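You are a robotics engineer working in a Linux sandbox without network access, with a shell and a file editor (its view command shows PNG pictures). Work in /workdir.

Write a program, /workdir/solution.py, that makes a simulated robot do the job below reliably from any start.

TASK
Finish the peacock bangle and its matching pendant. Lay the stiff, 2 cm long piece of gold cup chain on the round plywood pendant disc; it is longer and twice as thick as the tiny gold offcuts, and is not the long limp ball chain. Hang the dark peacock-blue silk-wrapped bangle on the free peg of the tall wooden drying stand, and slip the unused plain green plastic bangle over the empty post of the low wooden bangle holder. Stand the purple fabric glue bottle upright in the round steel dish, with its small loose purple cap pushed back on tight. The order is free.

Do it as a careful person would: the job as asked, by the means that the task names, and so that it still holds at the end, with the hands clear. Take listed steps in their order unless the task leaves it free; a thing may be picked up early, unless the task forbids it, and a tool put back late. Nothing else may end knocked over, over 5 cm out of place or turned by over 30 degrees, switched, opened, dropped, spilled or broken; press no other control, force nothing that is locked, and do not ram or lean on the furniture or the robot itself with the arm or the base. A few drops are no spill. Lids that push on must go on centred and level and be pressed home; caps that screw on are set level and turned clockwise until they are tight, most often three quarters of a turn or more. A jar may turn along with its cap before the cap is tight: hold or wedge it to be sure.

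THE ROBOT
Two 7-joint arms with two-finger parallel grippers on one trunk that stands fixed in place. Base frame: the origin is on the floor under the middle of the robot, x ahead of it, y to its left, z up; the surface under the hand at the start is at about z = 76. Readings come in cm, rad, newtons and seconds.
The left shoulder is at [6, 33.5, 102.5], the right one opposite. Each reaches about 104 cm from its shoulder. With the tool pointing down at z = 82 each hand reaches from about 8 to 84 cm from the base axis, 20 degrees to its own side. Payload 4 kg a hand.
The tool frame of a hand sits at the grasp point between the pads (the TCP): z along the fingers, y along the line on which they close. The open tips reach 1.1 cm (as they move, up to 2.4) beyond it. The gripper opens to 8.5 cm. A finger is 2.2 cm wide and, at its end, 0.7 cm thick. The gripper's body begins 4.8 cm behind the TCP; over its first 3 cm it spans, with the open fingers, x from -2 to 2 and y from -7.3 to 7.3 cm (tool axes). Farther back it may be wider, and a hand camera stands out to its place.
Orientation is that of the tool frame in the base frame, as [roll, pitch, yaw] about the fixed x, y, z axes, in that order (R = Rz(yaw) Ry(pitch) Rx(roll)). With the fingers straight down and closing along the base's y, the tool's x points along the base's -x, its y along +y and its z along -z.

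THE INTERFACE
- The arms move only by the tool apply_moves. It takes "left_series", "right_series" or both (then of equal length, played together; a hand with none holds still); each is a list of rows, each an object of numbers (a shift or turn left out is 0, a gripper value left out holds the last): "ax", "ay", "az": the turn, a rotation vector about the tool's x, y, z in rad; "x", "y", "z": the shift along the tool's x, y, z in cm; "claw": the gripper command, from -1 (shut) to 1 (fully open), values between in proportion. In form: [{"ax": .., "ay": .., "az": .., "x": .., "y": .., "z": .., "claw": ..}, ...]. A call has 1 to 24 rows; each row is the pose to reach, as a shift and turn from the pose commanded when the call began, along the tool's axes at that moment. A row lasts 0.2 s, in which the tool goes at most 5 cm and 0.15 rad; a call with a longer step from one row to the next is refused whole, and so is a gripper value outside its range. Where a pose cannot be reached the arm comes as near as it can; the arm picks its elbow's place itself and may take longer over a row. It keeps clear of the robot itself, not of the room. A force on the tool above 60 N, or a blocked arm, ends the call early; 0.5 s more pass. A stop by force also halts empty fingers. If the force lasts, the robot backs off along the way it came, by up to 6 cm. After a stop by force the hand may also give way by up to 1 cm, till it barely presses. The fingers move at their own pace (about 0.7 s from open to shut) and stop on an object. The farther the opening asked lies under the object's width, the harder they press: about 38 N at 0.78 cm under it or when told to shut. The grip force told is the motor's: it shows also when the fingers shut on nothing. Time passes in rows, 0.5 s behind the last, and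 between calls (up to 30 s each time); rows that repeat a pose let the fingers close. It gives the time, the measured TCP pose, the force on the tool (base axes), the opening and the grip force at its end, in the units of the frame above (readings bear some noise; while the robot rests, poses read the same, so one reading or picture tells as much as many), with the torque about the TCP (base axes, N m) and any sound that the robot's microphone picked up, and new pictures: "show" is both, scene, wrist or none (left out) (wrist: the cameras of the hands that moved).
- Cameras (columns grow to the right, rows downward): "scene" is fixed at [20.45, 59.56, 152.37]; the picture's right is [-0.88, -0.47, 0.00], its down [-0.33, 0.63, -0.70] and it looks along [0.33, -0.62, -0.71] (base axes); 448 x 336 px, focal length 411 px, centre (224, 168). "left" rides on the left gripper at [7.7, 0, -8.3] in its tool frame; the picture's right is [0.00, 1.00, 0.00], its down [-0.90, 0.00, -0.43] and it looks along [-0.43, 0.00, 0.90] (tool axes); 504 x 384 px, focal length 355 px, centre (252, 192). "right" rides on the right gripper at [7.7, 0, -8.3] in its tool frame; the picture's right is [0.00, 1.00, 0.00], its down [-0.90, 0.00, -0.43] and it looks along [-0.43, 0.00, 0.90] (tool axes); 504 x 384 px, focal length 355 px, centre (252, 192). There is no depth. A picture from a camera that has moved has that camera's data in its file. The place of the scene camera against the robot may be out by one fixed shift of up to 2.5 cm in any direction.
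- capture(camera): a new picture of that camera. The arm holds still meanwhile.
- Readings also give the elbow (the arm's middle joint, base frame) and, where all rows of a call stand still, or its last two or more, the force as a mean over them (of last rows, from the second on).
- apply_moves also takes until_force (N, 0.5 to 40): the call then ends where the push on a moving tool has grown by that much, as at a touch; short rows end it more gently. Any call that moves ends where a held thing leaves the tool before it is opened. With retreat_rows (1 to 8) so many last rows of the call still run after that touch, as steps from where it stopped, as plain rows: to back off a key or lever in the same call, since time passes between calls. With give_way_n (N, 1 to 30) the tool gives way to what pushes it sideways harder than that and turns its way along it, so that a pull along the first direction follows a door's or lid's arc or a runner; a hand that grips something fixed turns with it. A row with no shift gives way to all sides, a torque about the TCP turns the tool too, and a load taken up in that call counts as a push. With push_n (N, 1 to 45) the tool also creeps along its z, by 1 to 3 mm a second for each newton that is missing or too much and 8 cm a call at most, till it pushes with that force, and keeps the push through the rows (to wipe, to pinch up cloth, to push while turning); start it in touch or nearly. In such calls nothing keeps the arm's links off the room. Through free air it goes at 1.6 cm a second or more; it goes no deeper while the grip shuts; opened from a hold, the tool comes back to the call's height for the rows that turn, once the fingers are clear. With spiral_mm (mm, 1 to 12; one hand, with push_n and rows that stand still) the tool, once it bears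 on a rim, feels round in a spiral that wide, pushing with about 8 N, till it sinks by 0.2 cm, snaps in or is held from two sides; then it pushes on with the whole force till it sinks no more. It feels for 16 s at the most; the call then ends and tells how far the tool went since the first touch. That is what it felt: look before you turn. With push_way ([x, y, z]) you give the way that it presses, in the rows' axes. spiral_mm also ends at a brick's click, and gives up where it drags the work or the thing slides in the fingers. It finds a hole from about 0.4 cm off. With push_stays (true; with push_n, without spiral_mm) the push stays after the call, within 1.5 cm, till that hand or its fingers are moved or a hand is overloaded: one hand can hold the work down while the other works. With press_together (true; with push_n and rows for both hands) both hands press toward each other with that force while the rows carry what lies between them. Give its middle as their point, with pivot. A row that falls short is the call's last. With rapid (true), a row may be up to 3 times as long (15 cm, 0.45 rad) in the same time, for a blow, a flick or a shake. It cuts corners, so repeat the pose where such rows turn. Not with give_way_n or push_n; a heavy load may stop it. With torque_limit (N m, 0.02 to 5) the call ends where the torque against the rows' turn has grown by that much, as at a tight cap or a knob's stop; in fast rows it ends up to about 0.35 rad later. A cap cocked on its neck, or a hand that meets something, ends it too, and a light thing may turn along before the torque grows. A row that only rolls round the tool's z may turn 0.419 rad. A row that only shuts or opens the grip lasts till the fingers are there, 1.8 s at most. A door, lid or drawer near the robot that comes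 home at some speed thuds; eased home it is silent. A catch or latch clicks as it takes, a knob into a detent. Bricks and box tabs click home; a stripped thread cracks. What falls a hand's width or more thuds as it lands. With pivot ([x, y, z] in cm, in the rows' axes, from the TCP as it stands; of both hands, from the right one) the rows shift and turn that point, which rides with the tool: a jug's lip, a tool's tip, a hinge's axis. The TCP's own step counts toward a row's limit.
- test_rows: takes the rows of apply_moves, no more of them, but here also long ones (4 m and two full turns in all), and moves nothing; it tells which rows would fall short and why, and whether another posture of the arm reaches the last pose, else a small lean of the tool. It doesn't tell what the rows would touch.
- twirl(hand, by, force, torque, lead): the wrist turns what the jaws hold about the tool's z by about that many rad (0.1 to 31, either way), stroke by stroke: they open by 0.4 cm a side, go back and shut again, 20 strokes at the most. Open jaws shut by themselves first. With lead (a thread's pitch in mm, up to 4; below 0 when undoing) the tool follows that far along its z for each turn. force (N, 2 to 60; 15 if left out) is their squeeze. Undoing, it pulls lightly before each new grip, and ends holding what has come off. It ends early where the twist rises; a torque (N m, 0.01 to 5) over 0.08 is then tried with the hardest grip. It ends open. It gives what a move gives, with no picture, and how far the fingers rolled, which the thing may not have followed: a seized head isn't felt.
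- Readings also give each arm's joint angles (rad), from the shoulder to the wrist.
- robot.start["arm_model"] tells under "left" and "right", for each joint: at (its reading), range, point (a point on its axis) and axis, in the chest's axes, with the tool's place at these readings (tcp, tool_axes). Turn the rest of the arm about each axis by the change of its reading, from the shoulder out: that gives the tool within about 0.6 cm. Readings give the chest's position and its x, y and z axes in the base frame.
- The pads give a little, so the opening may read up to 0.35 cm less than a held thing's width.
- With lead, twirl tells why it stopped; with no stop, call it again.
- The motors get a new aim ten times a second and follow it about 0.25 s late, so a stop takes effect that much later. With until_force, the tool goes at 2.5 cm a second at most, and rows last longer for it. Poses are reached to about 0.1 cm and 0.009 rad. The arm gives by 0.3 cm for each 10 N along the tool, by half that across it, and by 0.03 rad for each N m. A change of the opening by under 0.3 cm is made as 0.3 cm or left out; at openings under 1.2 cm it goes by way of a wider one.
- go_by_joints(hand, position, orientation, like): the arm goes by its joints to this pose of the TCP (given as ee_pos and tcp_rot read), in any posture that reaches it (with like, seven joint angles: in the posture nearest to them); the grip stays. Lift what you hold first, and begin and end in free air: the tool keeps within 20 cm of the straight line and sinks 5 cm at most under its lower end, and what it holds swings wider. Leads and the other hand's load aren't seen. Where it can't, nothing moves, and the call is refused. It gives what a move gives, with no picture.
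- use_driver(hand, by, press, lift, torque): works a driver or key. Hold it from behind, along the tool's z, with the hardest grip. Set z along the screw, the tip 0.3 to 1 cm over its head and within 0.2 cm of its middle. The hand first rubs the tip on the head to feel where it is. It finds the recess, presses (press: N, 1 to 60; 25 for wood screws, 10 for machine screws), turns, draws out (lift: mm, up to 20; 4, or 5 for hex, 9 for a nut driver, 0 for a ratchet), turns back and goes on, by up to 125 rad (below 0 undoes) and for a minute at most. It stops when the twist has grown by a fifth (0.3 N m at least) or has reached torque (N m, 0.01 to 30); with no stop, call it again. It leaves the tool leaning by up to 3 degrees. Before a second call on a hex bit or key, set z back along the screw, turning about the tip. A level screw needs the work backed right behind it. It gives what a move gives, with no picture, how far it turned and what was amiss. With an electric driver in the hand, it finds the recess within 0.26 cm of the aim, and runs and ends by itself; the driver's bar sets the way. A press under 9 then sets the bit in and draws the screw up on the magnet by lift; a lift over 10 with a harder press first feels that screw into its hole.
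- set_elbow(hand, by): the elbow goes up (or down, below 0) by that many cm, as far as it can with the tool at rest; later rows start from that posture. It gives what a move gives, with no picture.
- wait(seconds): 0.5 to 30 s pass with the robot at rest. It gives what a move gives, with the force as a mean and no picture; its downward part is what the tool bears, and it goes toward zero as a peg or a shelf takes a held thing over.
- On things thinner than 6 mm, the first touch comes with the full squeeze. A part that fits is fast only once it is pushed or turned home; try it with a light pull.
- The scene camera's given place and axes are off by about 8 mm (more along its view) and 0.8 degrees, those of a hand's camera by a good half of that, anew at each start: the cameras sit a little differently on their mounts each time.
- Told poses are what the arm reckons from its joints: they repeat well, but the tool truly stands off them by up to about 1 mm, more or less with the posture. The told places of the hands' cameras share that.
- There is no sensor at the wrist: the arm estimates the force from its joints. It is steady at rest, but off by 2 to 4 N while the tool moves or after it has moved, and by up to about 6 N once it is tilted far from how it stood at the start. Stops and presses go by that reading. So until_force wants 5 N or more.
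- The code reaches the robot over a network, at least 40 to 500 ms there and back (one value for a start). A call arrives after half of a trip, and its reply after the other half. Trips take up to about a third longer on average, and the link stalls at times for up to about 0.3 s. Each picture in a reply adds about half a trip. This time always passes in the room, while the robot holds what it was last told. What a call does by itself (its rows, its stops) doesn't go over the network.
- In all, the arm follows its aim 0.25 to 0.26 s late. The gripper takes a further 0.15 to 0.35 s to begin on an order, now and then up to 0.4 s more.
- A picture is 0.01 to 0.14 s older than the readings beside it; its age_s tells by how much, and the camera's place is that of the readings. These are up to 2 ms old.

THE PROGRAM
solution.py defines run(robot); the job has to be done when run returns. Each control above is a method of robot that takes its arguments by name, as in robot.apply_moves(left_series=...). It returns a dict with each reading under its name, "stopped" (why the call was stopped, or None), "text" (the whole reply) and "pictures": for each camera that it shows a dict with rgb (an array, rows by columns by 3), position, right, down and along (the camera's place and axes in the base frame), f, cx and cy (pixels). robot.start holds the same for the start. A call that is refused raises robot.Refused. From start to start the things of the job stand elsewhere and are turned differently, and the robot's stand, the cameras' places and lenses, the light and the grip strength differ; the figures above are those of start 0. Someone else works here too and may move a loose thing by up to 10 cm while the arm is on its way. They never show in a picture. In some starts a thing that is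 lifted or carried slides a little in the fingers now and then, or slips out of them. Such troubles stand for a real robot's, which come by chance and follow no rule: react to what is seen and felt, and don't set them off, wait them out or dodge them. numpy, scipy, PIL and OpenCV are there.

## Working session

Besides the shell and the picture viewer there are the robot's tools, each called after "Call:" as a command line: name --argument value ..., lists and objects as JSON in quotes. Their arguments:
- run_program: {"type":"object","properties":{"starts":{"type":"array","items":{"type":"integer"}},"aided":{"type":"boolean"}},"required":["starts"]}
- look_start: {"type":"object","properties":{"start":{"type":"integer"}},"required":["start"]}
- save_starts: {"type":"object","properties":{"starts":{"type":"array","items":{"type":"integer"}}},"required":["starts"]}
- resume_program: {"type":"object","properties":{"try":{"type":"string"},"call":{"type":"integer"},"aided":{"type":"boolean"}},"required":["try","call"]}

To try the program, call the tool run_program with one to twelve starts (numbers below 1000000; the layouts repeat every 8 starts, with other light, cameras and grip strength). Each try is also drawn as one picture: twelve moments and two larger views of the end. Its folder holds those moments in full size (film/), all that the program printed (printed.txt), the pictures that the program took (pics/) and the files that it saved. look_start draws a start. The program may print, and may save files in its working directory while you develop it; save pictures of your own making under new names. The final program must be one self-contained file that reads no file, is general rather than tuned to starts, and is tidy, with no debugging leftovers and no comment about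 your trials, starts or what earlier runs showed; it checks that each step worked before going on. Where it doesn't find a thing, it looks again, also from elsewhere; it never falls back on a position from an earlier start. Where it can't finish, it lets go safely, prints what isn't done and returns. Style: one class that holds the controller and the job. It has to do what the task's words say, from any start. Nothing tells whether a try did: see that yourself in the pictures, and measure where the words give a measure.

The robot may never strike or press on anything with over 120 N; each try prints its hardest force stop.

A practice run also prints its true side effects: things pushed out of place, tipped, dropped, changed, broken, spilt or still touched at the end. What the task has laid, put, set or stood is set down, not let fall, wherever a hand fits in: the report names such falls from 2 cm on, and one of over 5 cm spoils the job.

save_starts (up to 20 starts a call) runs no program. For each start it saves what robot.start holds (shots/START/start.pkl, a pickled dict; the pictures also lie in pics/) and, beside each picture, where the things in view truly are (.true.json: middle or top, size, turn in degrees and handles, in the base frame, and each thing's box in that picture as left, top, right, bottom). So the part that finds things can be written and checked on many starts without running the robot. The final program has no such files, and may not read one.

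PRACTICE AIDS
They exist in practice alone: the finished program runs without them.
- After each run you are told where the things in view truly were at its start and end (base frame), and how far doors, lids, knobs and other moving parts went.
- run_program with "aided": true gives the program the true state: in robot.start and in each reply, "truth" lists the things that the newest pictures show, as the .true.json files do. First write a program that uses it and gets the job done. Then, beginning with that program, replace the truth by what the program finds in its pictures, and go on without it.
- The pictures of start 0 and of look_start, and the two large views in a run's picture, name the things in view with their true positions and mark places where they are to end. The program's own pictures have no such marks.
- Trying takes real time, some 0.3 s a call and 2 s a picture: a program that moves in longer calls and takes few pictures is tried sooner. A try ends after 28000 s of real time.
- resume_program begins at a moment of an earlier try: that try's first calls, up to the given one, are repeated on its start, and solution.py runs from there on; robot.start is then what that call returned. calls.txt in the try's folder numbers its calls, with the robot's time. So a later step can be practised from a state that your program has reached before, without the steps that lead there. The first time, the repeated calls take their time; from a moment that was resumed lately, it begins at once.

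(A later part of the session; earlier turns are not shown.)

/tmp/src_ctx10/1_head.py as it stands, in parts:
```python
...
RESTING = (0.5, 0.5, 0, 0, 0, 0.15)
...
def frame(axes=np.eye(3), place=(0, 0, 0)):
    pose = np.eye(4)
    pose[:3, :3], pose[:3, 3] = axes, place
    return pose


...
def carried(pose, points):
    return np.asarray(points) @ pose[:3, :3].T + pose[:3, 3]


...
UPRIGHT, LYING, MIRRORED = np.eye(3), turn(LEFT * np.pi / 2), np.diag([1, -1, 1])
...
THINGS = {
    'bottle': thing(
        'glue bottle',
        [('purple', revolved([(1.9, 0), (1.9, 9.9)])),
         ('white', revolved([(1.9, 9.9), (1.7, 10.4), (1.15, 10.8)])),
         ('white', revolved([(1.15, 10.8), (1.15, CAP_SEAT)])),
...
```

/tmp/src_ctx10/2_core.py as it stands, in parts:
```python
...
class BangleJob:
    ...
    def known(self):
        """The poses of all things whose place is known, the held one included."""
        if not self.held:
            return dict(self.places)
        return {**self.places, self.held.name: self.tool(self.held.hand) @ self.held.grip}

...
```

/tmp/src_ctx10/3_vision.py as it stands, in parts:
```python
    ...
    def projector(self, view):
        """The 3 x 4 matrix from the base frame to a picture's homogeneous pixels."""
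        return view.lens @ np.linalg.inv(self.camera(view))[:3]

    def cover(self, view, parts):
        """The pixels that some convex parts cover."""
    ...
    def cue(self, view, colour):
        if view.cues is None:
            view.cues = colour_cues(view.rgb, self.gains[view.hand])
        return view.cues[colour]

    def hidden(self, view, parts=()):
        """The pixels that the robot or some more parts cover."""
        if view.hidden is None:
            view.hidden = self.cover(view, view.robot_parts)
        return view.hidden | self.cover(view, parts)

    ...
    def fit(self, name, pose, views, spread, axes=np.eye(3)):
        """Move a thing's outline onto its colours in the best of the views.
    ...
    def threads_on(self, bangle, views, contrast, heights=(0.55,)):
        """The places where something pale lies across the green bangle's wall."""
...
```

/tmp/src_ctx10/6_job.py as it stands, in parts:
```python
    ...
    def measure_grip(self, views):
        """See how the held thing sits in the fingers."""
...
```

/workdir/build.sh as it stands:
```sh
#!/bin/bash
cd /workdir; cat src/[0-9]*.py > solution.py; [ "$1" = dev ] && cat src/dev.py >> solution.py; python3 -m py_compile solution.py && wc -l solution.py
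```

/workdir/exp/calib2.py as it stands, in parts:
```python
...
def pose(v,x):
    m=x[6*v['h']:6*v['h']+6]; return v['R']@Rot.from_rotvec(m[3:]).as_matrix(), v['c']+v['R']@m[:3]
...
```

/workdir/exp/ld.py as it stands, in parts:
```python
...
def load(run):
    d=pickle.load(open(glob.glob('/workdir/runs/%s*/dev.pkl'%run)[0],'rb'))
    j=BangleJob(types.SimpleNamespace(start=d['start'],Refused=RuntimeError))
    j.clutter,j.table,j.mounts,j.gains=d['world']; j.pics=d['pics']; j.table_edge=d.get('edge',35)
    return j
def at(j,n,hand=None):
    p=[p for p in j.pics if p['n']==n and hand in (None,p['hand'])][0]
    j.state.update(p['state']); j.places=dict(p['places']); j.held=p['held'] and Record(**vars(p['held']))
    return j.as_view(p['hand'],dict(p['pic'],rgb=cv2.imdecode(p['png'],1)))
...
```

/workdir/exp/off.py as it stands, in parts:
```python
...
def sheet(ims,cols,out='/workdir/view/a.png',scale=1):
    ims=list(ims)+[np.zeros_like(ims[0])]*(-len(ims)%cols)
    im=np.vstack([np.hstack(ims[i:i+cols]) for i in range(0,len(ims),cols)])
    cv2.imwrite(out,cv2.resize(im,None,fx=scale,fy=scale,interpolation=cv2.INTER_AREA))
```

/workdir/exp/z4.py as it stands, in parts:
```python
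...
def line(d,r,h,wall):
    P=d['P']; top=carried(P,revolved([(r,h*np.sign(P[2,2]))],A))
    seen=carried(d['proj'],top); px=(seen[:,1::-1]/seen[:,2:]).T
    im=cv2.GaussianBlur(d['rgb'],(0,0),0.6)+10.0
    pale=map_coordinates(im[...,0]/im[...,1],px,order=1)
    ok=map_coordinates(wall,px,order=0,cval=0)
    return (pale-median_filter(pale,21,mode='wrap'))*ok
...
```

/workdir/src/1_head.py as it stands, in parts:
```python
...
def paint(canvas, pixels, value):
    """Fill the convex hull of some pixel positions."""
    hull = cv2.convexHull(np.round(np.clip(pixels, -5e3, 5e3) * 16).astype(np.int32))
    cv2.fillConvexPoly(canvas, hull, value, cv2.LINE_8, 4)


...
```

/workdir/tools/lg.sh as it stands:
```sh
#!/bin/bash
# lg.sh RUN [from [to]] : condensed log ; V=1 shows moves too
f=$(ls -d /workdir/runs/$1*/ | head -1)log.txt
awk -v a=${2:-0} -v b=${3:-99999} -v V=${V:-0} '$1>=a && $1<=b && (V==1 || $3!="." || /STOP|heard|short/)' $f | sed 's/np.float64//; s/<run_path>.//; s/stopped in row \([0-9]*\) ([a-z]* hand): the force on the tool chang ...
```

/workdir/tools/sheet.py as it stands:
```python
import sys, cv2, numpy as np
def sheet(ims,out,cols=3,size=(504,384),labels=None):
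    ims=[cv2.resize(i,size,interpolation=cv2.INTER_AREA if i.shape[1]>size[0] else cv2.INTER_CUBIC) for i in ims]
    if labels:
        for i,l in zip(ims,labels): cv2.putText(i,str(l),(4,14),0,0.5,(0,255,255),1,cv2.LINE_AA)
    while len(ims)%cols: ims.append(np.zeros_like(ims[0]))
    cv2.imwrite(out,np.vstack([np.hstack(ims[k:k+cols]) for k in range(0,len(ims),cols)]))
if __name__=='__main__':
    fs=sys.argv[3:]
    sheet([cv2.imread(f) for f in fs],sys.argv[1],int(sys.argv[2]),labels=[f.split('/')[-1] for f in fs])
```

```bash
cd /workdir; grep -n "pick peacock" runs/057_start66/log.txt; V=1 W=170 tools/lg.sh 057_start66 | awk '/pick peacock/{f=1} f' | head -110
```

```text
253:261   485 == pick peacock
293:300   598 == pick peacock
382:373   981 == pick peacock
441:460  1129 == pick peacock
618:662  1528 == pick peacock
640:684  1581 == pick peacock
261 485 == pick peacock
263 492 . r 21 [49.27 -13.02 112.23] hd41 t27 w8.36 g0.0 F [0 0 1] q [-0.3 0.1 -0.7 1.6 -0.1 1. 0.] e144 
264 497 . r 18 [49.82 -59.98 112.15] hd-31 t20 w8.36 g0.0 F [-1 2 0] q [-0.8 0.2 -0.3 1.4 0.1 1.1 -0.] e143 
265 498 . l 1 [50.18 59.94 112.17] hd30 t20 w8.51 g0.0 F [-2 2 0] q [-0.1 0.2 0.6 1.4 -0.2 1.2 0.2] e143 
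267 503 . l 20 [76.52 18.06 112.19] hd-45 t35 w8.51 g0.0 F [-1 -1 4] q [0.1 0.7 0.1 0.8 -0.5 1.2 0.8] e135 
268 505 . l 10 [76.44 18.03 85.46] hd-45 t35 w8.51 g0.0 F [1 0 4] q [0. 0.9 -0. 1.3 -0.7 0.6 1.3] e129 
269 505 FIT peacock [80.1 14.23 76.62] ax [0. 0. 1.] d [-0.1 0.02 0.] 0deg m0.78 v0.99 c0.07
270 507 . l 4 [77.91 16.36 82.26] hd-46 t35 w8.51 g0.1 F [-3 2 5] q [0. 1. -0. 1.3 -0.7 0.6 1.3] e127 
271 511 . l 13 {'until_force': 10} [80.01 14.38 78.21] hd-44 t35 w8.51 g0.0 F [0 0 4] q [0.1 1.1 -0. 1.2 -0.7 0.5 1.3] e123 
272 511 FIT peacock [80.1 14.27 76.62] ax [0. 0. 1.] d [-0.01 0.04 0.] 0deg m0.64 v0.62 c0.04
273 512 . l 3 [79.97 14.37 78.14] hd-45 t35 w8.51 g0.0 F [2 1 2] q [0.1 1.1 -0. 1.2 -0.7 0.5 1.3] e123 
274 514 . l 1 [80.02 14.44 78.3] hd-45 t35 w5.21 g10.4 F [-1 0 7] q [0.1 1.1 -0. 1.2 -0.7 0.5 1.2] e123 
274 514 == lift 
275 516 . l 5 [79.99 14.37 81.1] hd-45 t35 w5.13 g9.1 F [1 0 3] q [0.1 1. -0. 1.2 -0.7 0.6 1.2] e124 
275 516 == put peacock
277 537 . l 21 [53.01 1.11 83.] hd-38 t61 w5.13 g9.4 F [1 1 4] q [-0.1 1.2 -1. 2.3 -0.2 -1.2 1.8] e117 
278 540 set_elbow l 0 [53.08 1.06 82.97] hd-38 t61 w5.13 g9.1 F [2 0 3] q [0.4 0.9 -0.2 2.3 0.1 -1.1 1.] e129 
279 544 . l 21 [45.88 -28.79 85.49] hd-35 t89 w5.21 g9.4 F [2 1 4] q [1.2 1.2 -0.1 1.7 -0.6 -1.4 1.7] e117 
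280 545 . l 3 [45.91 -30.46 85.56] hd-35 t90 w4.79 g0.0 F [3 0 6] q [1.2 1.2 -0.1 1.6 -0.6 -1.4 1.8] e116 STOP stopped in row 2 (left hand): the held thing left the tool;
280 545 SETBACK peacock bangle it slipped out of the fingers
281 547 == look_round 
283 553 . l 21 [47.32 1.45 112.06] hd-29 t62 w4.79 g0.0 F [1 2 3] q [0.7 -0. -0.1 2.2 -1.2 -0.3 1.8] e145 
284 558 . l 21 [49.84 52.52 112.06] hd12 t22 w4.79 g0.0 F [0 0 4] q [1.6 -0.6 1.4 1.6 -2.4 -1.3 2.7] e138 
285 560 set_elbow l 0 [49.78 52.51 111.99] hd13 t22 w4.79 g0.1 F [0 -1 1] q [1.6 -0.3 1.8 1.6 -2.8 -1.1 3.] e143 
286 562 . l 5 [49.94 60.01 112.04] hd30 t20 w4.79 g0.1 F [0 -1 1] q [1.7 -0.5 1.8 1.4 -2.5 -1.3 2.7] e140 
287 564 set_elbow l 0 [49.97 59.99 112.03] hd30 t20 w4.79 g0.0 F [1 4 1] q [2. -0.3 2.4 1.4 -2.9 -1.2 3.] e143 
288 577 go_by_joints l 0 [50.01 60.02 112.] hd30 t20 w4.79 g0.0 F [-1 3 2] q [-0.5 0.2 0. 1.4 -0. 1.1 0.] e143 
289 578 . r 1 [49.82 -59.97 112.15] hd-31 t20 w8.36 g0.1 F [-4 0 0] q [-0.8 0.2 -0.3 1.4 0.1 1.1 -0.] e143 
291 582 . r 17 [37.95 -21.04 112.14] hd-45 t40 w8.36 g0.1 F [-3 0 1] q [-0.1 0.2 -1.2 1.8 0.8 1.6 -2.] e144 
292 584 . r 5 [37.95 -21.05 104.43] hd-45 t40 w8.36 g0.0 F [-3 1 2] q [-0. 0.3 -1.2 2. 0.9 1.5 -2.3] e143 
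295 590 . r 21 [40.22 -37.49 104.48] hd42 t30 w8.36 g0.1 F [0 0 0] q [-0.2 -0. 0.4 2. -0.6 1.1 1.5] e144 
296 593 . r 8 [40.69 -42.36 104.37] hd60 t40 w8.36 g0.0 F [0 0 2] q [-0.4 0.2 0.5 1.9 -0.8 1.4 2.2] e143 
299 598 . r 18 [43.21 -30.62 107.62] hd1 t20 w8.36 g0.0 F [-2 1 1] q [0. -0.1 -0.1 1.9 0. 1. -0.1] e144 
300 598 FIT stand [56.14 -25.12 84.77] ax [1. -0.01 0.] d [0.06 0.02 0.] 0deg m0.86 v0.76 c0.08
300 598 FIT holder [56.91 30.94 80.57] ax [1. -0. 0.] d [0. 0. 0.] 0deg m0.00 v0.00 c0.00
300 598 FIT dish [96.08 -11.29 78.07] ax [0. 0. 1.] d [0. 0. 0.] 0deg m0.00 v0.00 c0.00
300 598 FIT disc [45.51 12.48 76.17] ax [0. 0. 1.] d [0. 0. 0.] 0deg m0.00 v0.00 c0.00
300 598 FIT chain [47.85 -2.66 76.2] ax [0.17 -0.98 0.] d [-0.06 0.14 0.] 0deg m0.64 v0.53 c0.00
300 598 FIT peacock [50.89 -28.85 78.02] ax [0. 0. 1.] d [0. 0. 0.] 0deg m0.63 v0.93 c0.00
300 598 PLAN peacock ('right', (3.0))
300 598 == pick peacock
301 603 . r 1 [43.21 -30.63 107.63] hd1 t20 w8.36 g0.3 F [-2 1 1] q [0. -0.1 -0.1 1.9 0. 1. -0.1] e144 
303 609 . r 21 [48.42 -34.56 107.65] hd71 t38f w8.36 g0.1 F [0 0 1] q [-0.3 0.3 0.3 1.6 -0.7 1.4 -0.9] e143 
304 610 . r 5 [49.18 -35.08 107.6] hd75 t43f w8.36 g0.1 F [1 0 1] q [-0.3 0.4 0.3 1.6 -0.8 1.5 -1.] e142 
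305 613 . r 9 [49.16 -34.99 86.09] hd75 t43f w8.36 g0.0 F [-1 -1 1] q [-0.4 0.7 0.2 1.9 -1. 1.1 -0.6] e135 
306 613 FIT peacock [50.76 -28.54 78.02] ax [0. 0. 1.] d [-0.14 0.31 0.] 0deg m0.40 v0.58 c0.00
307 615 . r 4 [49.83 -32.16 83.19] hd75 t43f w8.36 g0.1 F [0 -1 2] q [-0.3 0.7 0.2 1.9 -1. 1.1 -0.5] e133 
308 618 . r 12 {'until_force': 10} [50.68 -28.89 79.55] hd75 t43f w8.36 g0.1 F [1 0 1] q [-0.3 0.8 0.1 1.9 -1.2 1. -0.5] e131 
309 618 FIT peacock [50.99 -27.99 78.02] ax [0. 0. 1.] d [0.24 0.55 0.] 0deg m0.75 v0.42 c0.06
310 620 . r 3 [50.9 -28.27 79.55] hd75 t43f w8.36 g0.0 F [-1 -1 2] q [-0.3 0.8 0.1 1.9 -1.2 1. -0.5] e131 
311 621 . r 1 [51.11 -28.38 79.91] hd74 t43f w5.21 g11.0 F [2 0 7] q [-0.3 0.8 0.1 1.9 -1.2 1. -0.4] e131 
311 621 == lift 
312 623 . r 5 [50.94 -28.28 82.5] hd75 t43f w5.17 g9.0 F [-1 0 -1] q [-0.3 0.8 0.1 1.9 -1.1 1. -0.5] e133 
312 623 == put peacock
312 623 SETBACK peacock bangle the right hand has no free way
313 637 == put peacock
313 637 SETBACK peacock bangle the right hand has no free way
314 650 == put peacock
314 650 SETBACK peacock bangle the right hand has no free way
315 663 == set_aside 
315 663 SETBACK peacock bangle the right hand has no free way
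316 694 == set_aside 
316 694 SETBACK peacock bangle the right hand has no free way
317 726 == set_aside 
317 726 SETBACK peacock bangle the right hand has no free way
318 758 == set_aside 
318 758 SETBACK peacock bangle the right hand has no free way
319 790 == set_aside 
319 790 SETBACK peacock bangle the right hand has no free way
320 822 == set_aside 
320 822 SETBACK letting go the right hand has no free way
321 853 == set_aside 
321 853 SETBACK letting go the right hand has no free way
323 887 . r 18 {'until_force': 5} [50.99 -28.31 79.94] hd75 t43f w5.17 g9.2 F [1 0 3] q [-0.3 0.8 0.2 1.9 -1.2 1. -0.5] e131 STOP r11 touch
323 887 == release 
324 889 . r 1 [50.99 -28.31 79.94] hd75 t43f w8.51 g0.0 F [1 0 3] q [-0.3 0.8 0.2 1.9 -1.2 1. -0.5] e131 
325 891 . r 7 [49.33 -34.25 86.49] hd75 t43f w8.51 g0.0 F [0 0 1] q [-0.4 0.7 0.2 1.9 -1. 1.1 -0.6] e135 
325 891 PLAN chain ('left', (0.2))
325 891 == pick chain
327 898 . r 21 [49.8 -51.11 112.03] hd29 t17 w8.51 g0.0 F [-1 1 1] q [-0.4 0.3 0.3 1.4 -0.4 1.4 -0.3] e143 
328 901 . r 9 [50.06 -59.97 112.] hd-30 t20 w8.51 g0.1 F [-1 2 1] q [-0.4 0.2 0.3 1.4 -0.1 1.2 0.1] e143 
329 902 . l 1 [50.01 60. 112.02] hd30 t20 w1.60 g0.1 F [0 0 3] q [-0.5 0.2 0. 1.4 -0. 1.1 0.] e143 
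331 908 . l 21 [47.98 0.18 112.02] hd44 t1 w1.60 g0.1 F [0 0 2] q [0.4 0.6 -0.6 0.9 0.3 1.8 0.5] e137 
332 909 . l 3 [47.9 -2.78 112.08] hd-49 t0 w1.60 g0.1 F [2 1 2] q [0.5 0.7 -0.6 0.8 0.4 1.8 0.5] e136 
333 911 . l 9 [47.85 -2.88 87.84] hd137 t0 w1.60 g0.2 F [0 1 2] q [0.4 0.8 -0.5 1.3 0.4 1.1 0.4] e132 
334 911 FIT chain [47.86 -2.73 76.2] ax [0.15 -0.99 0.] d [-0.05 0.07 0.] 0deg m0.82 v1.00 c0.00
335 913 . l 4 [47.82 -2.68 83.85] hd-59 t0 w1.60 g0.0 F [0 0 4] q [0.4 0.8 -0.5 1.4 0.4 1. 0.4] e131 
336 916 . l 12 {'until_force': 10} [47.83 -2.79 78.88] hd-89 t0 w1.60 g0.1 F [0 0 1] q [0.4 0.9 -0.5 1.4 0.5 0.9 0.4] e129 
337 916 FIT chain [47.88 -2.77 76.2] ax [0.14 -0.99 0.] d [0.02 -0.04 0.] 0deg m0.74 v1.00 c0.00
338 918 . l 3 [47.95 -2.71 78.89] hd152 t0 w1.60 g0.0 F [0 2 3] q [0.4 0.9 -0.5 1.4 0.5 0.9 0.4] e129 
339 920 . l 8 {'until_force': 5} [47.96 -2.71 78.44] hd140 t0 w1.60 g0.0 F [-2 0 4] q [0.4 0.9 -0.5 1.4 0.5 0.9 0.4] e128 STOP r6 touch
340 922 . l 1 [47.96 -2.72 78.45] hd152 t0 w0.34 g25.6 F [-2 -1 3] q [0.4 0.9 -0.5 1.4 0.5 0.9 0.4] e128 
340 922 == lift 
341 923 . l 5 [47.88 -2.7 81.43] hd140 t0 w0.34 g25.4 F [1 2 0] q [0.4 0.9 -0.5 1.4 0.5 1. 0.4] e130 
341 923 == put chain
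343 928 . l 11 [45.55 12.47 81.41] hd-120 t0 w0.34 g25.6 F [-1 1 1] q [0.3 0.6 -0.3 1.8 0.3 0.7 -0.2] e136 
344 930 . l 3 [45.5 12.48 82.22] hd140 t1 w0.34 g25.3 F [0 0 2] q [0.3 0.6 -0.3 1.8 0.2 0.7 -0.2] e136 
345 930 FIT disc [45.44 12.51 76.17] ax [0. 0. 1.] d [-0.07 0.02 0.] 0deg m0.99 v0.77 c0.00
346 932 . l 3 [45.41 12.55 82.36] hd-120 t0 w0.34 g25.9 F [2 0 1] q [0.3 0.6 -0.3 1.8 0.2 0.7 -0.2] e137 
346 932 == bring_in chain
347 934 . l 8 {'until_force': 8} [45.42 12.54 79.7] hd140 t1 w0.34 g25.6 F [-1 -1 4] q [0.3 0.7 -0.3 1.8 0.3 0.7 -0.2] e135 
348 936 . l 12 {'until_force': 5} [45.35 12.54 78.71] hd60 t0 w0.34 g25.7 F [0 0 1] q [0.3 0.7 -0.3 1.8 0.3 0.6 -0.2] e135 STOP r8 touch
349 936 FIT disc [45.44 12.49 76.17] ax [0. 0. 1.] d [-0. -0.01 0.] 0deg m0.98 v0.53 c0.00
349 936 == release 
350 938 . l 1 [45.37 12.53 78.72] hd60 t0 w1.60 g0.0 F [0 1 1] q [0.3 0.7 -0.3 1.8 0.3 0.6 -0.2] e135 
351 940 . l 7 [45.34 12.51 87.74] hd60 t0 w1.60 g0.0 F [0 2 1] q [0.3 0.5 -0.3 1.8 0.2 0.9 -0.1] e139 
353 942 FIT chain [45.46 12.49 76.5] ax [-0.86 0.5 -0.] d [0.07 -0.02 0.] 0deg m0.88 v1.00 c0.00
353 942 == inspect bottle
353 942 == look_round 
355 948 . l 21 [49.63 53.92 112.04] hd31 t18 w1.60 g0.1 F [1 0 2] q [-0.4 0.2 0.1 1.5 0. 1.2 0.] e144 
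```

```bash
cd /workdir; W=150 tools/lg.sh 057_start66 354 700 | grep -v set_elbow | grep -v "FIT \(holder\|dish\|disc\|stand\)" | head -100
```

```text
362 960 FIT bottle [96.21 -11.37 84.02] ax [0. 0. 1.] d [0.04 -0.01 0.] 0deg m0.95 v0.48 c0.00
362 960 FIT cap [96.33 -11.39 90.32] ax [0. 0. 1.] d [0.15 -0.03 0.] 0deg m0.81 v0.56 c0.01
362 960 == look_round 
373 981 FIT peacock [50.93 -28.65 78.02] ax [0. 0. 1.] d [0. 0. 0.] 0deg m0.59 v0.93 c0.02
373 981 PLAN peacock ('right', (3.3))
373 981 == pick peacock
379 996 FIT peacock [50.78 -28.25 78.02] ax [0. 0. 1.] d [-0.15 0.4 0.] 0deg m0.32 v0.62 c0.01
379 996 SETBACK peacock bangle it is not where it was
380 998 == look_round 
394 1026 SEARCH peacock not found
394 1026 == survey 
397 1040 go_by_joints r 0 [50.03 -60.03 111.98] hd-30 t20 w8.51 g0.0 F [-1 1 3] q [-0.5 0.2 0. 1.4 -0. 1.1 0.] e143 
429 1087 go_by_joints l 0 [49.99 59.99 111.96] hd30 t20 w8.51 g0.0 F [-1 -1 2] q [-0.5 0.2 0. 1.4 -0. 1.1 0.] e143 
460 1129 FIT peacock [50.87 -28.68 78.02] ax [0. 0. 1.] d [0. 0. 0.] 0deg m0.60 v0.75 c0.00
460 1129 PLAN peacock ('right', (3.4))
460 1129 == pick peacock
465 1144 FIT peacock [50.75 -28.21 78.02] ax [0. 0. 1.] d [-0.12 0.47 0.] 0deg m0.32 v0.62 c0.00
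465 1144 SETBACK peacock bangle it is not where it was
466 1146 == look_round 
481 1175 SEARCH peacock not found
481 1175 == survey 
484 1188 go_by_joints r 0 [49.97 -60. 112.04] hd-31 t20 w8.51 g0.0 F [-2 2 2] q [-0.5 0.2 0. 1.4 -0. 1.1 0.] e144 
516 1238 go_by_joints l 0 [50. 60.02 111.98] hd30 t20 w8.51 g0.0 F [1 0 4] q [-0.6 0.2 0. 1.4 -0. 1.1 0.] e143 
550 1293 go_by_joints r 0 [50.01 -60.04 112.01] hd-29 t20 w8.51 g0.1 F [-1 2 1] q [-0.5 0.2 0. 1.4 -0. 1.2 0.1] e143 
550 1293 SEARCH peacock not found
550 1293 SETBACK peacock bangle the peacock bangle is not to be found
551 1296 == look_round 
564 1320 SEARCH peacock not found
564 1320 SETBACK peacock bangle the peacock bangle is not to be found
565 1323 == look_round 
577 1346 SEARCH peacock not found
577 1346 SETBACK peacock bangle the peacock bangle is not to be found
578 1348 == look_round 
594 1383 SEARCH peacock not found
594 1383 SETBACK peacock bangle the peacock bangle is not to be found
595 1385 == look_round 
610 1417 SEARCH peacock not found
610 1417 SETBACK peacock bangle the peacock bangle is not to be found
611 1420 == look_round 
626 1452 SEARCH peacock not found
626 1452 SETBACK peacock bangle the peacock bangle is not to be found
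627 1455 == look_round 
642 1487 SEARCH peacock not found
642 1487 SETBACK peacock bangle the peacock bangle is not to be found
643 1490 == inspect bottle
643 1490 == look_round 
645 1490 TEST right right hand would fall short: row 16, 17, 18, 19, 20, 21 (row 16: joint 1 at its end (1 is at the shoulder); short by 0.9 cm and 0.
647 1500 go_by_joints r 0 [80.77 -7.23 112.01] hd-15 t60 w8.51 g0.0 F [-5 0 3] q [0.6 0.7 0. 1. 1. 0.8 -1.4] e134 
649 1502 FIT bottle [96.22 -11.4 84.02] ax [0. 0. 1.] d [0.04 -0.03 0.] 0deg m0.96 v0.48 c0.01
649 1502 FIT cap [96.38 -11.39 90.32] ax [0. 0. 1.] d [0.2 -0.03 0.] 0deg m0.82 v0.55 c0.01
649 1502 == look_round 
662 1528 FIT peacock [50.9 -28.63 78.02] ax [0. 0. 1.] d [0. 0. 0.] 0deg m0.51 v0.91 c0.01
662 1528 PLAN peacock ('right', (3.3))
662 1528 == pick peacock
665 1545 go_by_joints r 0 [49.96 -60. 112.03] hd-30 t20 w8.51 g0.1 F [-1 0 1] q [-0.6 0.2 0. 1.4 -0. 1.1 0.] e143 
670 1554 FIT peacock [50.74 -28.09 78.02] ax [0. 0. 1.] d [-0.16 0.54 0.] 0deg m0.37 v0.63 c0.00
670 1554 SETBACK peacock bangle it is not where it was
671 1556 == look_round 
684 1581 FIT peacock [50.91 -28.64 78.02] ax [0. 0. 1.] d [0. 0. 0.] 0deg m0.57 v0.88 c0.00
684 1581 PLAN peacock ('right', (3.3))
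684 1581 == pick peacock
690 1597 FIT peacock [50.71 -27.87 78.02] ax [0. 0. 1.] d [-0.2 0.77 0.] 0deg m0.33 v0.66 c0.00
690 1597 SETBACK peacock bangle it is not where it was
691 1599 == look_round 
```

```bash
cd /workdir; cat exp/ld.py; cat tools/fs.py; ls runs/057_start66/fits | grep peacock
```

```text
from off import *
def load(run):
    d=pickle.load(open(glob.glob('/workdir/runs/%s*/dev.pkl'%run)[0],'rb'))
    j=BangleJob(types.SimpleNamespace(start=d['start'],Refused=RuntimeError))
    j.clutter,j.table,j.mounts,j.gains=d['world']; j.pics=d['pics']; j.table_edge=d.get('edge',35)
    return j
def at(j,n,hand=None):
    p=[p for p in j.pics if p['n']==n and hand in (None,p['hand'])][0]
    j.state.update(p['state']); j.places=dict(p['places']); j.held=p['held'] and Record(**vars(p['held']))
    return j.as_view(p['hand'],dict(p['pic'],rgb=cv2.imdecode(p['png'],1)))
def crop(j,v,pt,half,size=500):
    s=carried(j.projector(v),np.array([pt]))[0]; c=s[:2]/s[2]; k=size/2/(half*v.lens[0,0]/s[2])
    return cv2.warpAffine(v.rgb[...,::-1],np.array([[k,0,size/2-k*c[0]],[0,k,size/2-k*c[1]]]),(size,size),flags=cv2.INTER_CUBIC)
import sys,glob,subprocess
run=glob.glob('/workdir/runs/%s*'%sys.argv[1])[0]
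fs=[sorted(glob.glob(run+'/fits/%s*'%a))[0] for a in sys.argv[2:]]
subprocess.run(['python3','/workdir/tools/sheet.py','/workdir/view/a.png','3']+fs)
114_peacock_l.jpg
118_peacock_l.jpg
121_peacock_l.jpg
269_peacock_l.jpg
272_peacock_l.jpg
293_peacock_r.jpg
297_peacock_r.jpg
300_peacock_r.jpg
306_peacock_r.jpg
309_peacock_r.jpg
366_peacock_r.jpg
370_peacock_r.jpg
373_peacock_r.jpg
379_peacock_r.jpg
465_peacock_r.jpg
653_peacock_r.jpg
659_peacock_r.jpg
662_peacock_r.jpg
670_peacock_r.jpg
676_peacock_r.jpg
681_peacock_r.jpg
684_peacock_r.jpg
690_peacock_r.jpg
```

```bash
cd /workdir; python3 tools/fs.py 057_start66 293_peacock 297_peacock 300_peacock 306_peacock 309_peacock 379_peacock
```

```text
(no output)
```

View /workdir/view/a.png

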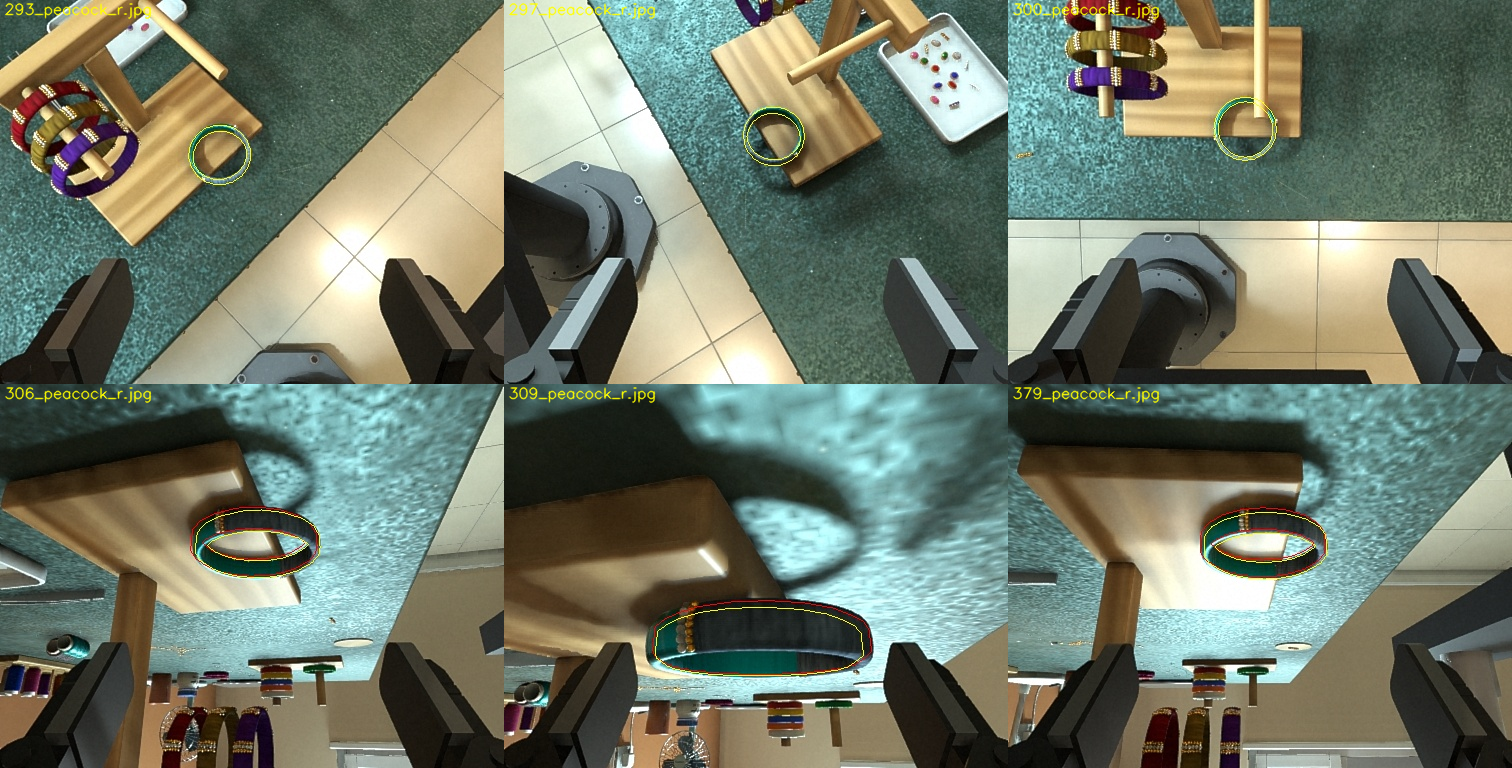

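```bash
cd /workdir; ./build.sh dev >/dev/null; cat exp/off.py; cat > exp/p1.py <<'E'
from ld import *
j=load('057_start66')
ims=[]
for n in (306,379,690,370):
    v=at(j,n,'right')
    P=frame(UPRIGHT,[50.9,-28.6,78.02])
    s=carried(j.projector(v),np.array([P[:3,3]]))[0]; c=s[:2]/s[2]; k=200/(5.5*v.lens[0,0]/s[2])
    M=np.array([[k,0,200-k*c[0]],[0,k,200-k*c[1]]])
    W=lambda a: cv2.warpAffine(a,M,(400,400),flags=cv2.INTER_NEAREST)
    a=W(np.clip(v.rgb[...,::-1]*1.8,0,255).astype(np.uint8))
    b=W((np.dstack([j.cue(v,'grey'),j.cue(v,'peacock'),j.cue(v,'wood')*0.5])*255).astype(np.uint8))
    m=j.cover(v,[carried(P,p) for _,p in THINGS['peacock'].parts])
    cv2.drawContours(b,cv2.findContours(W(m.astype(np.uint8)),cv2.RETR_LIST,cv2.CHAIN_APPROX_NONE)[0],-1,(255,255,255),1)
    ims.append(np.vstack([a,b]))
    f=j.fit('peacock',P,[v],RESTING); print(n,f.match,f.visible,f.pose[:3,3])
    im=cv2.GaussianBlur(v.rgb.astype(np.float32),(0,0),0.7)*j.gains['right']; L=np.log(im+6); red=L[...,0]-L[...,1]; blue=L[...,2]-L[...,1]
    e=binary_erosion(m,iterations=2)&(j.cue(v,'peacock')<0.5)
    print(' miss px',e.sum(),'of',binary_erosion(m,iterations=2).sum(),np.percentile(red[e],[10,50,90]).round(2),np.percentile(blue[e],[10,50,90]).round(2),np.percentile(im.max(2)[e],[10,50,90]).round())
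cv2.imwrite('/workdir/view/a.png',np.hstack(ims))
E
cd exp; python3 p1.py
```

```text
"""offline harness: build a BangleJob from a logged run"""
import sys,pickle,time,glob,numpy as np,cv2,types
np.set_printoptions(precision=2,suppress=True,linewidth=170)
import os
src=''.join(open(f).read() for f in sorted(glob.glob('/workdir/src/[0-9]*.py')))
if open('/workdir/exp/_sol.py').read()!=src: open('/workdir/exp/_sol.py','w').write(src)
sys.path.insert(0,'/workdir/exp')
from _sol import *
import _sol as S
def job_from(path):
    L=pickle.load(open(path,'rb')); j=BangleJob(types.SimpleNamespace(start=L['start']))
    V=[j.as_view(h,L['start']['pictures'][h]) for h in HANDS]
    return j,V+more(j,path)
def more(j,path):
    V=[]
    for d in pickle.load(open(path,'rb'))['log']:
        if d['cam']=='scene' or d['tag']: continue
        j.state.update({k:v for k,v in d.items() if k not in('pic','cam','tag')}); V.append(j.as_view(d['cam'],d['pic'])); V[-1].state=dict(j.state)
    return V
def overlay(j,v,parts,im=None,col=(0,255,255)):
    im=v.rgb[...,::-1].copy() if im is None else im
    m=j.cover(v,parts).astype(np.uint8); cs,_=cv2.findContours(m,cv2.RETR_LIST,cv2.CHAIN_APPROX_NONE); cv2.drawContours(im,cs,-1,col,1); return im
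def sheet(ims,cols,out='/workdir/view/a.png',scale=1):
    ims=list(ims)+[np.zeros_like(ims[0])]*(-len(ims)%cols)
    im=np.vstack([np.hstack(ims[i:i+cols]) for i in range(0,len(ims),cols)])
    cv2.imwrite(out,cv2.resize(im,None,fx=scale,fy=scale,interpolation=cv2.INTER_AREA))
306 0.4026768298390802 0.5927924253525386 [ 50.76 -28.47  78.02]
 miss px 2934 of 3901 [-2.11 -0.23 -0.13] [-0.28 -0.06  0.01] [29. 43. 58.]
379 0.3160829189727092 0.6224363135195075 [ 50.75 -28.21  78.02]
 miss px 3424 of 3907 [-2.   -0.22 -0.12] [-0.39 -0.1  -0.  ] [28. 49. 75.]
690 0.333072930368415 0.5977864183201334 [ 50.77 -28.2   78.02]
 miss px 3553 of 3965 [-1.93 -0.22 -0.11] [-0.44 -0.12 -0.01] [23. 43. 67.]
370 0.5960532005148247 0.9628624144789033 [ 51.05 -28.47  78.02]
 miss px 171 of 373 [-1.78 -0.72 -0.2 ] [-0.38 -0.2   0.04] [37. 53. 80.]
```

View /workdir/view/a.png

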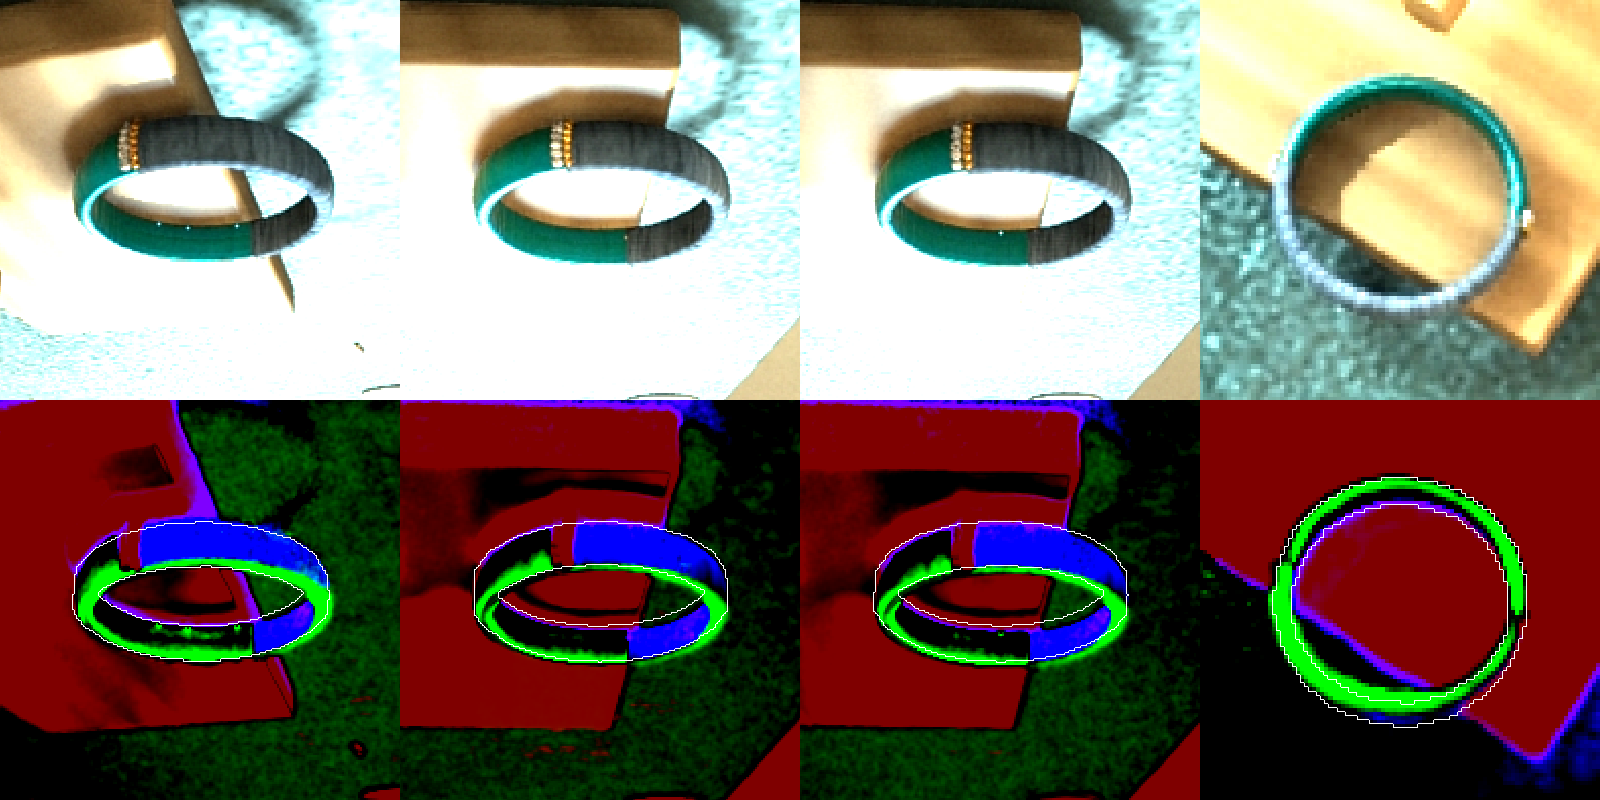

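```bash
cd /workdir; cat > exp/p2.py <<'E'
from ld import *
import re
def rb(j,v,name,P):
    m=j.cover(v,[carried(P,p) for _,p in THINGS[name].parts])&~j.hidden(v)
    im=cv2.GaussianBlur(v.rgb.astype(np.float32),(0,0),0.7)*j.gains[v.hand]; L=np.log(im+6); red=L[...,0]-L[...,1]; blue=L[...,2]-L[...,1]
    e=binary_erosion(m,iterations=2)
    return np.column_stack([red[e],blue[e]])
H=np.zeros((3,120,160))
def add(k,x):
    if len(x)>50: H[k]+=np.histogram2d(x[:,1],x[:,0],bins=(120,160),range=((-1.6,0.8),(-2.8,0.4)))[0]/len(x)
for s in range(62,70):
    j=load('057_start%d'%s)
    for p in j.pics:
        for k,name in ((0,'green'),(1,'peacock')):
            if name in p['places'] and np.linalg.norm(p['places'][name][:3,3]-p['pic']['position'])<25:
                v=at(j,p['n'],p['hand']); P=p['places'][name]
                add(2 if (name=='peacock' and P[2,3]>77.5) else k,rb(j,v,name,P))
im=np.clip(np.sqrt(H/H.max(axis=(1,2),keepdims=True))*500,0,255).astype(np.uint8)
im=cv2.resize(np.dstack([im[1],im[0],im[2]]),None,fx=6,fy=6,interpolation=cv2.INTER_NEAREST)
for x in np.arange(-2.5,0.4,0.5): X=int((x+2.8)/3.2*960); cv2.line(im,(X,0),(X,720),(70,70,70)); cv2.putText(im,'%.1f'%x,(X,15),0,0.5,(255,255,255))
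for y in np.arange(-1.5,0.8,0.25): Y=int((y+1.6)/2.4*720); cv2.line(im,(0,Y),(960,Y),(70,70,70)); cv2.putText(im,'%.2f'%y,(0,Y),0,0.5,(255,255,255))
cv2.imwrite('/workdir/view/a.png',im)
E
cd exp; python3 p2.py
```

```text
(no output)
```

View /workdir/view/a.png

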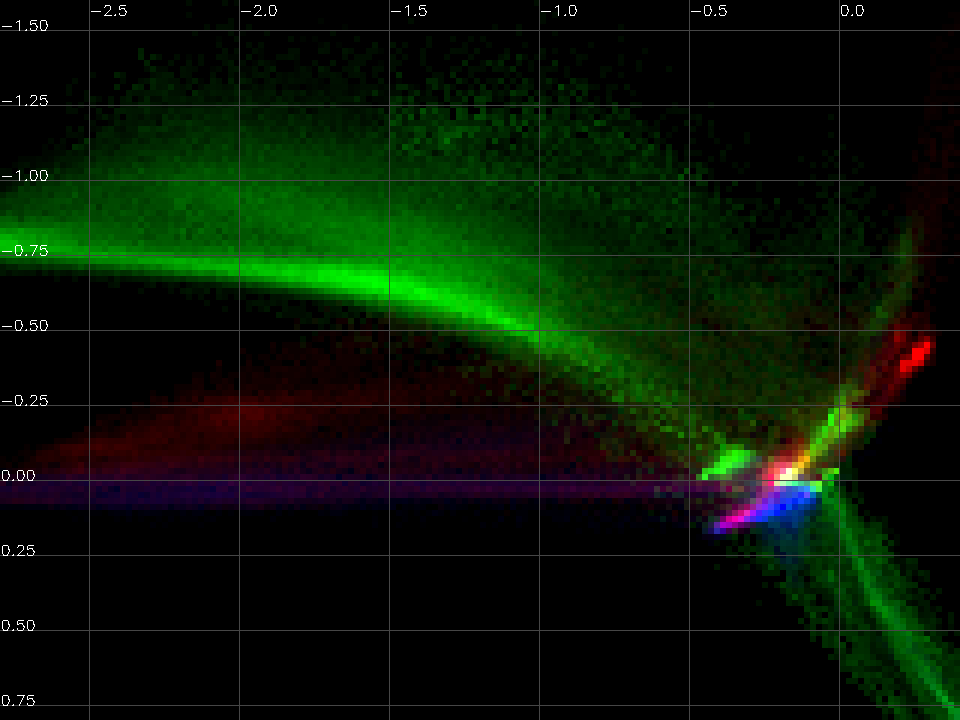

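```bash
cd /workdir; for d in runs/05[3-7]_*; do echo -n "$(basename $d): "; awk '/== pick bottle/{printf "| "} /FIT bottle +\[/ && /d \[ *-?0\. +-?0\. +-?0\.\]/{for(i=1;i<=NF;i++) if($i~/^m[-0-9]/) printf "%s ", substr($i,3)} /slid in the/{printf "ALARM "} /FIT bottle slid/{printf "S "}' $d/log.txt; echo; done
```

```text
053_start61: .78 .43 S S S ALARM .79 .72 .80 .76 .68 .64 .69 .64 .68 .66 S S 
054_start60: 
055_start59: 
056_start59: 
057_start62: .95 | .89 .90 .88 .77 .78 .80 .91 .90 .90 .88 .86 .94 | .80 .80 .82 .77 .77 .81 .78 .78 S S 
057_start63: .94 | .90 .88 .90 .76 .80 .82 .87 .89 .90 .81 .80 .94 | .27 .26 .27 .31 .28 .25 .32 .35 .32 S S .61 .68 .70 S S S 
057_start64: .93 | .88 .89 .88 .76 .75 .83 .89 .86 .86 .74 .81 .94 | .79 .80 .77 .78 .83 .86 .73 .78 .79 .82 .80 .81 S S 
057_start65: .93 | .83 .83 .81 .79 .79 .82 .92 .92 .90 .91 .87 .96 | .81 .82 .83 .83 .82 .84 .84 .84 .83 S S 
057_start66: .94 | .89 .88 .90 .83 .83 .79 .76 .87 .87 .87 .85 .95 | .74 .77 .73 .78 .76 .79 .78 .76 .75 .80 .81 .81 S S 
057_start67: .95 | .87 .88 .87 .77 .77 .86 .89 .86 .90 .75 .81 .95 | .42 .41 .41 .42 .41 .37 .40 .46 .46 .44 S S .78 .76 .75 .76 .73 S .78 .68 S S S S 
057_start68: .93 | .84 .84 .86 .77 .81 .83 .85 .86 .89 .77 .76 .94 | .84 .84 .84 .80 .78 .79 .80 .80 S S 
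057_start69: .95 | .88 .90 .90 .83 .81 .82 .80 .80 .84 .80 .79 .96 | .71 .74 .41 S S ALARM .74 .79 .81 .82 .71 .71 .72 .74 .66 S S 
```

```bash
cd /workdir; V=1 W=130 tools/lg.sh 057_start68 | awk '/pick green/{f=1} /pick peacock/{f=0} f' | grep -v "set_elbow\|FIT \(stand\|holder\|dish\|disc\|chain\|peacock\)" | grep -v " \. [lr] " | head -60; cat runs/057_start68/printed.txt | head
```

```text
215 369 == pick green
224 406 go_by_joints l 0 [49.98 60.06 112.01] hd30 t20 w6.08 g0.0 F [-1 -1 0] q [-0.5 0.2 0. 1.4 -0. 1.1 0.1] e143 
229 415 FIT green [68.6 -5.31 76.59] ax [0. 0. 1.] d [-0.02 -0. 0.] 0deg m0.96 v1.00 c0.00
232 420 FIT green [68.55 -5.3 76.59] ax [0. 0. 1.] d [-0.05 0.01 0.] 0deg m0.90 v0.98 c0.00
234 424 == lift 
234 424 == shed_threads 
239 435 FIT green slid [68.55 -5.29 79.43] ax [-0. 0.01 1.] d [-0.03 -0.04 0.1] 0deg m0.84 v0.96 c0.00
239 435 FIT green turned [68.54 -5.3 79.52] ax [-0.02 0.01 1.] d [0.03 -0.03 0.03] 1deg m0.83 v0.94 c0.00
240 439 == release 
242 442 SETBACK green bangle a thread hangs on it
243 444 == look_round 
255 462 FIT green [68.69 -5.31 76.59] ax [0. 0. 1.] d [0. 0. 0.] 0deg m0.94 v1.00 c0.00
255 462 PLAN green ('right', (0.9))
255 462 == pick green
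260 479 FIT green [68.67 -5.26 76.59] ax [0. 0. 1.] d [-0.02 0.05 0.] 0deg m0.96 v1.00 c0.00
263 484 FIT green [68.67 -5.28 76.59] ax [0. 0. 1.] d [-0.01 -0.02 0.] 0deg m0.90 v0.98 c0.00
265 487 == lift 
265 487 == shed_threads 
270 498 FIT green slid [68.8 -5.26 79.56] ax [0.01 -0. 1.] d [0.03 -0.01 0.04] 0deg m0.86 v0.96 c0.00
270 498 FIT green turned [68.8 -5.28 79.53] ax [0.02 -0.01 1.] d [0.01 -0. 0.06] 1deg m0.86 v0.96 c0.00
271 502 == release 
273 506 SETBACK green bangle a thread hangs on it
274 507 == look_round 
285 523 FIT green [68.96 -5.23 76.59] ax [0. 0. 1.] d [0. 0. 0.] 0deg m0.94 v1.00 c0.00
285 523 PLAN green ('right', (0.7))
285 523 == pick green
290 537 FIT green [68.97 -5.16 76.59] ax [0. 0. 1.] d [0. 0.06 0.] 0deg m0.93 v1.00 c0.00
293 542 FIT green [68.88 -5.18 76.59] ax [0. 0. 1.] d [-0.09 -0.02 0.] 0deg m0.91 v0.97 c0.00
295 546 == lift 
297 547 FIT green slid [68.93 -5.06 79.42] ax [-0. 0. 1.] d [-0.03 -0.04 0.21] 0deg m0.88 v0.98 c0.00
297 547 FIT green turned [68.92 -5.1 79.6] ax [-0.05 -0.03 1.] d [0.06 -0.01 0.04] 3deg m0.85 v0.96 c0.00
298 551 == release 
300 554 SETBACK green bangle a thread hangs on it
301 556 == look_round 
312 574 FIT green [69. -5.12 76.59] ax [0. 0. 1.] d [0. 0. 0.] 0deg m0.94 v1.00 c0.00
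312 574 PLAN green ('right', (0.6))
312 574 == pick green
317 590 FIT green [68.94 -5.08 76.59] ax [0. 0. 1.] d [-0.05 0.03 0.] 0deg m0.93 v1.00 c0.00
320 595 FIT green [68.92 -5.07 76.59] ax [0. 0. 1.] d [-0.02 0.01 0.] 0deg m0.90 v0.99 c0.00
322 598 == lift 
323 600 == put green
327 615 FIT green slid [42.32 31.01 87.38] ax [-0.1 -0.18 0.98] d [-0.35 -0. 0.48] 0deg m0.73 v0.93 c0.02
327 615 FIT green turned [42.25 30.9 87.54] ax [-0.16 -0.27 0.95] d [-0.31 -0.01 0.28] 6deg m0.73 v0.90 c0.02
328 616 == bring_in green
331 624 FIT green slid [42.19 30.78 78.02] ax [-0.11 -0.18 0.98] d [-0.31 -0. -0.02] 0deg m0.73 v0.88 c0.00
331 624 FIT green turned [42.19 30.75 78.08] ax [-0.15 -0.25 0.96] d [-0.28 0.01 -0.08] 5deg m0.72 v0.90 c0.00
331 624 == release 
335 629 FIT green [42.31 30.99 77.99] ax [-0. 0. 1.] d [0.12 0.22 0.] 0deg m0.76 v0.84 c0.00
335 629 PLAN peacock ('left', (0.8))
green bangle: a thread hangs on it
green bangle: a thread hangs on it
green bangle: a thread hangs on it
The job is done.
```

```bash
cd /workdir; cat > exp/p3.py <<'E'
from ld import *
j=load('057_start68'); ims=[]
for n in (232,239,270,297,320,327):
    v=at(j,n)
    P=j.known()['green']
    im=v.rgb[...,::-1].copy()
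    if j.held:
        j.measure_grip([v]); P=j.known()['green']
        t=j.threads_on(P,[v],0.2,(0.4,0.2,0,-0.2,-0.35)); print(n,len(t),carried(np.linalg.inv(P),t)[:6] if len(t) else '')
        for s in (carried(j.projector(v),t) if len(t) else []): cv2.circle(im,tuple((s[:2]/s[2]).round().astype(int)),9,(0,0,255),1)
    ims.append(im)
sheet(ims,3)
E
cd exp; python3 p3.py
```

```text
239 13 [[ 3.17  0.25  0.4 ]
 [ 3.16  0.33  0.4 ]
 [ 3.17  0.25  0.2 ]
 [ 3.18  0.17  0.  ]
 [ 3.17  0.25  0.  ]
 [ 3.18  0.17 -0.2 ]]
270 3 [[ 2.75 -1.59 -0.2 ]
 [ 2.75 -1.59 -0.35]
 [ 2.79 -1.52 -0.35]]
297 4 [[ 1.06 -3.   -0.2 ]
 [ 1.14 -2.97 -0.2 ]
 [ 1.06 -3.   -0.35]
 [ 1.14 -2.97 -0.35]]
327 0 
```

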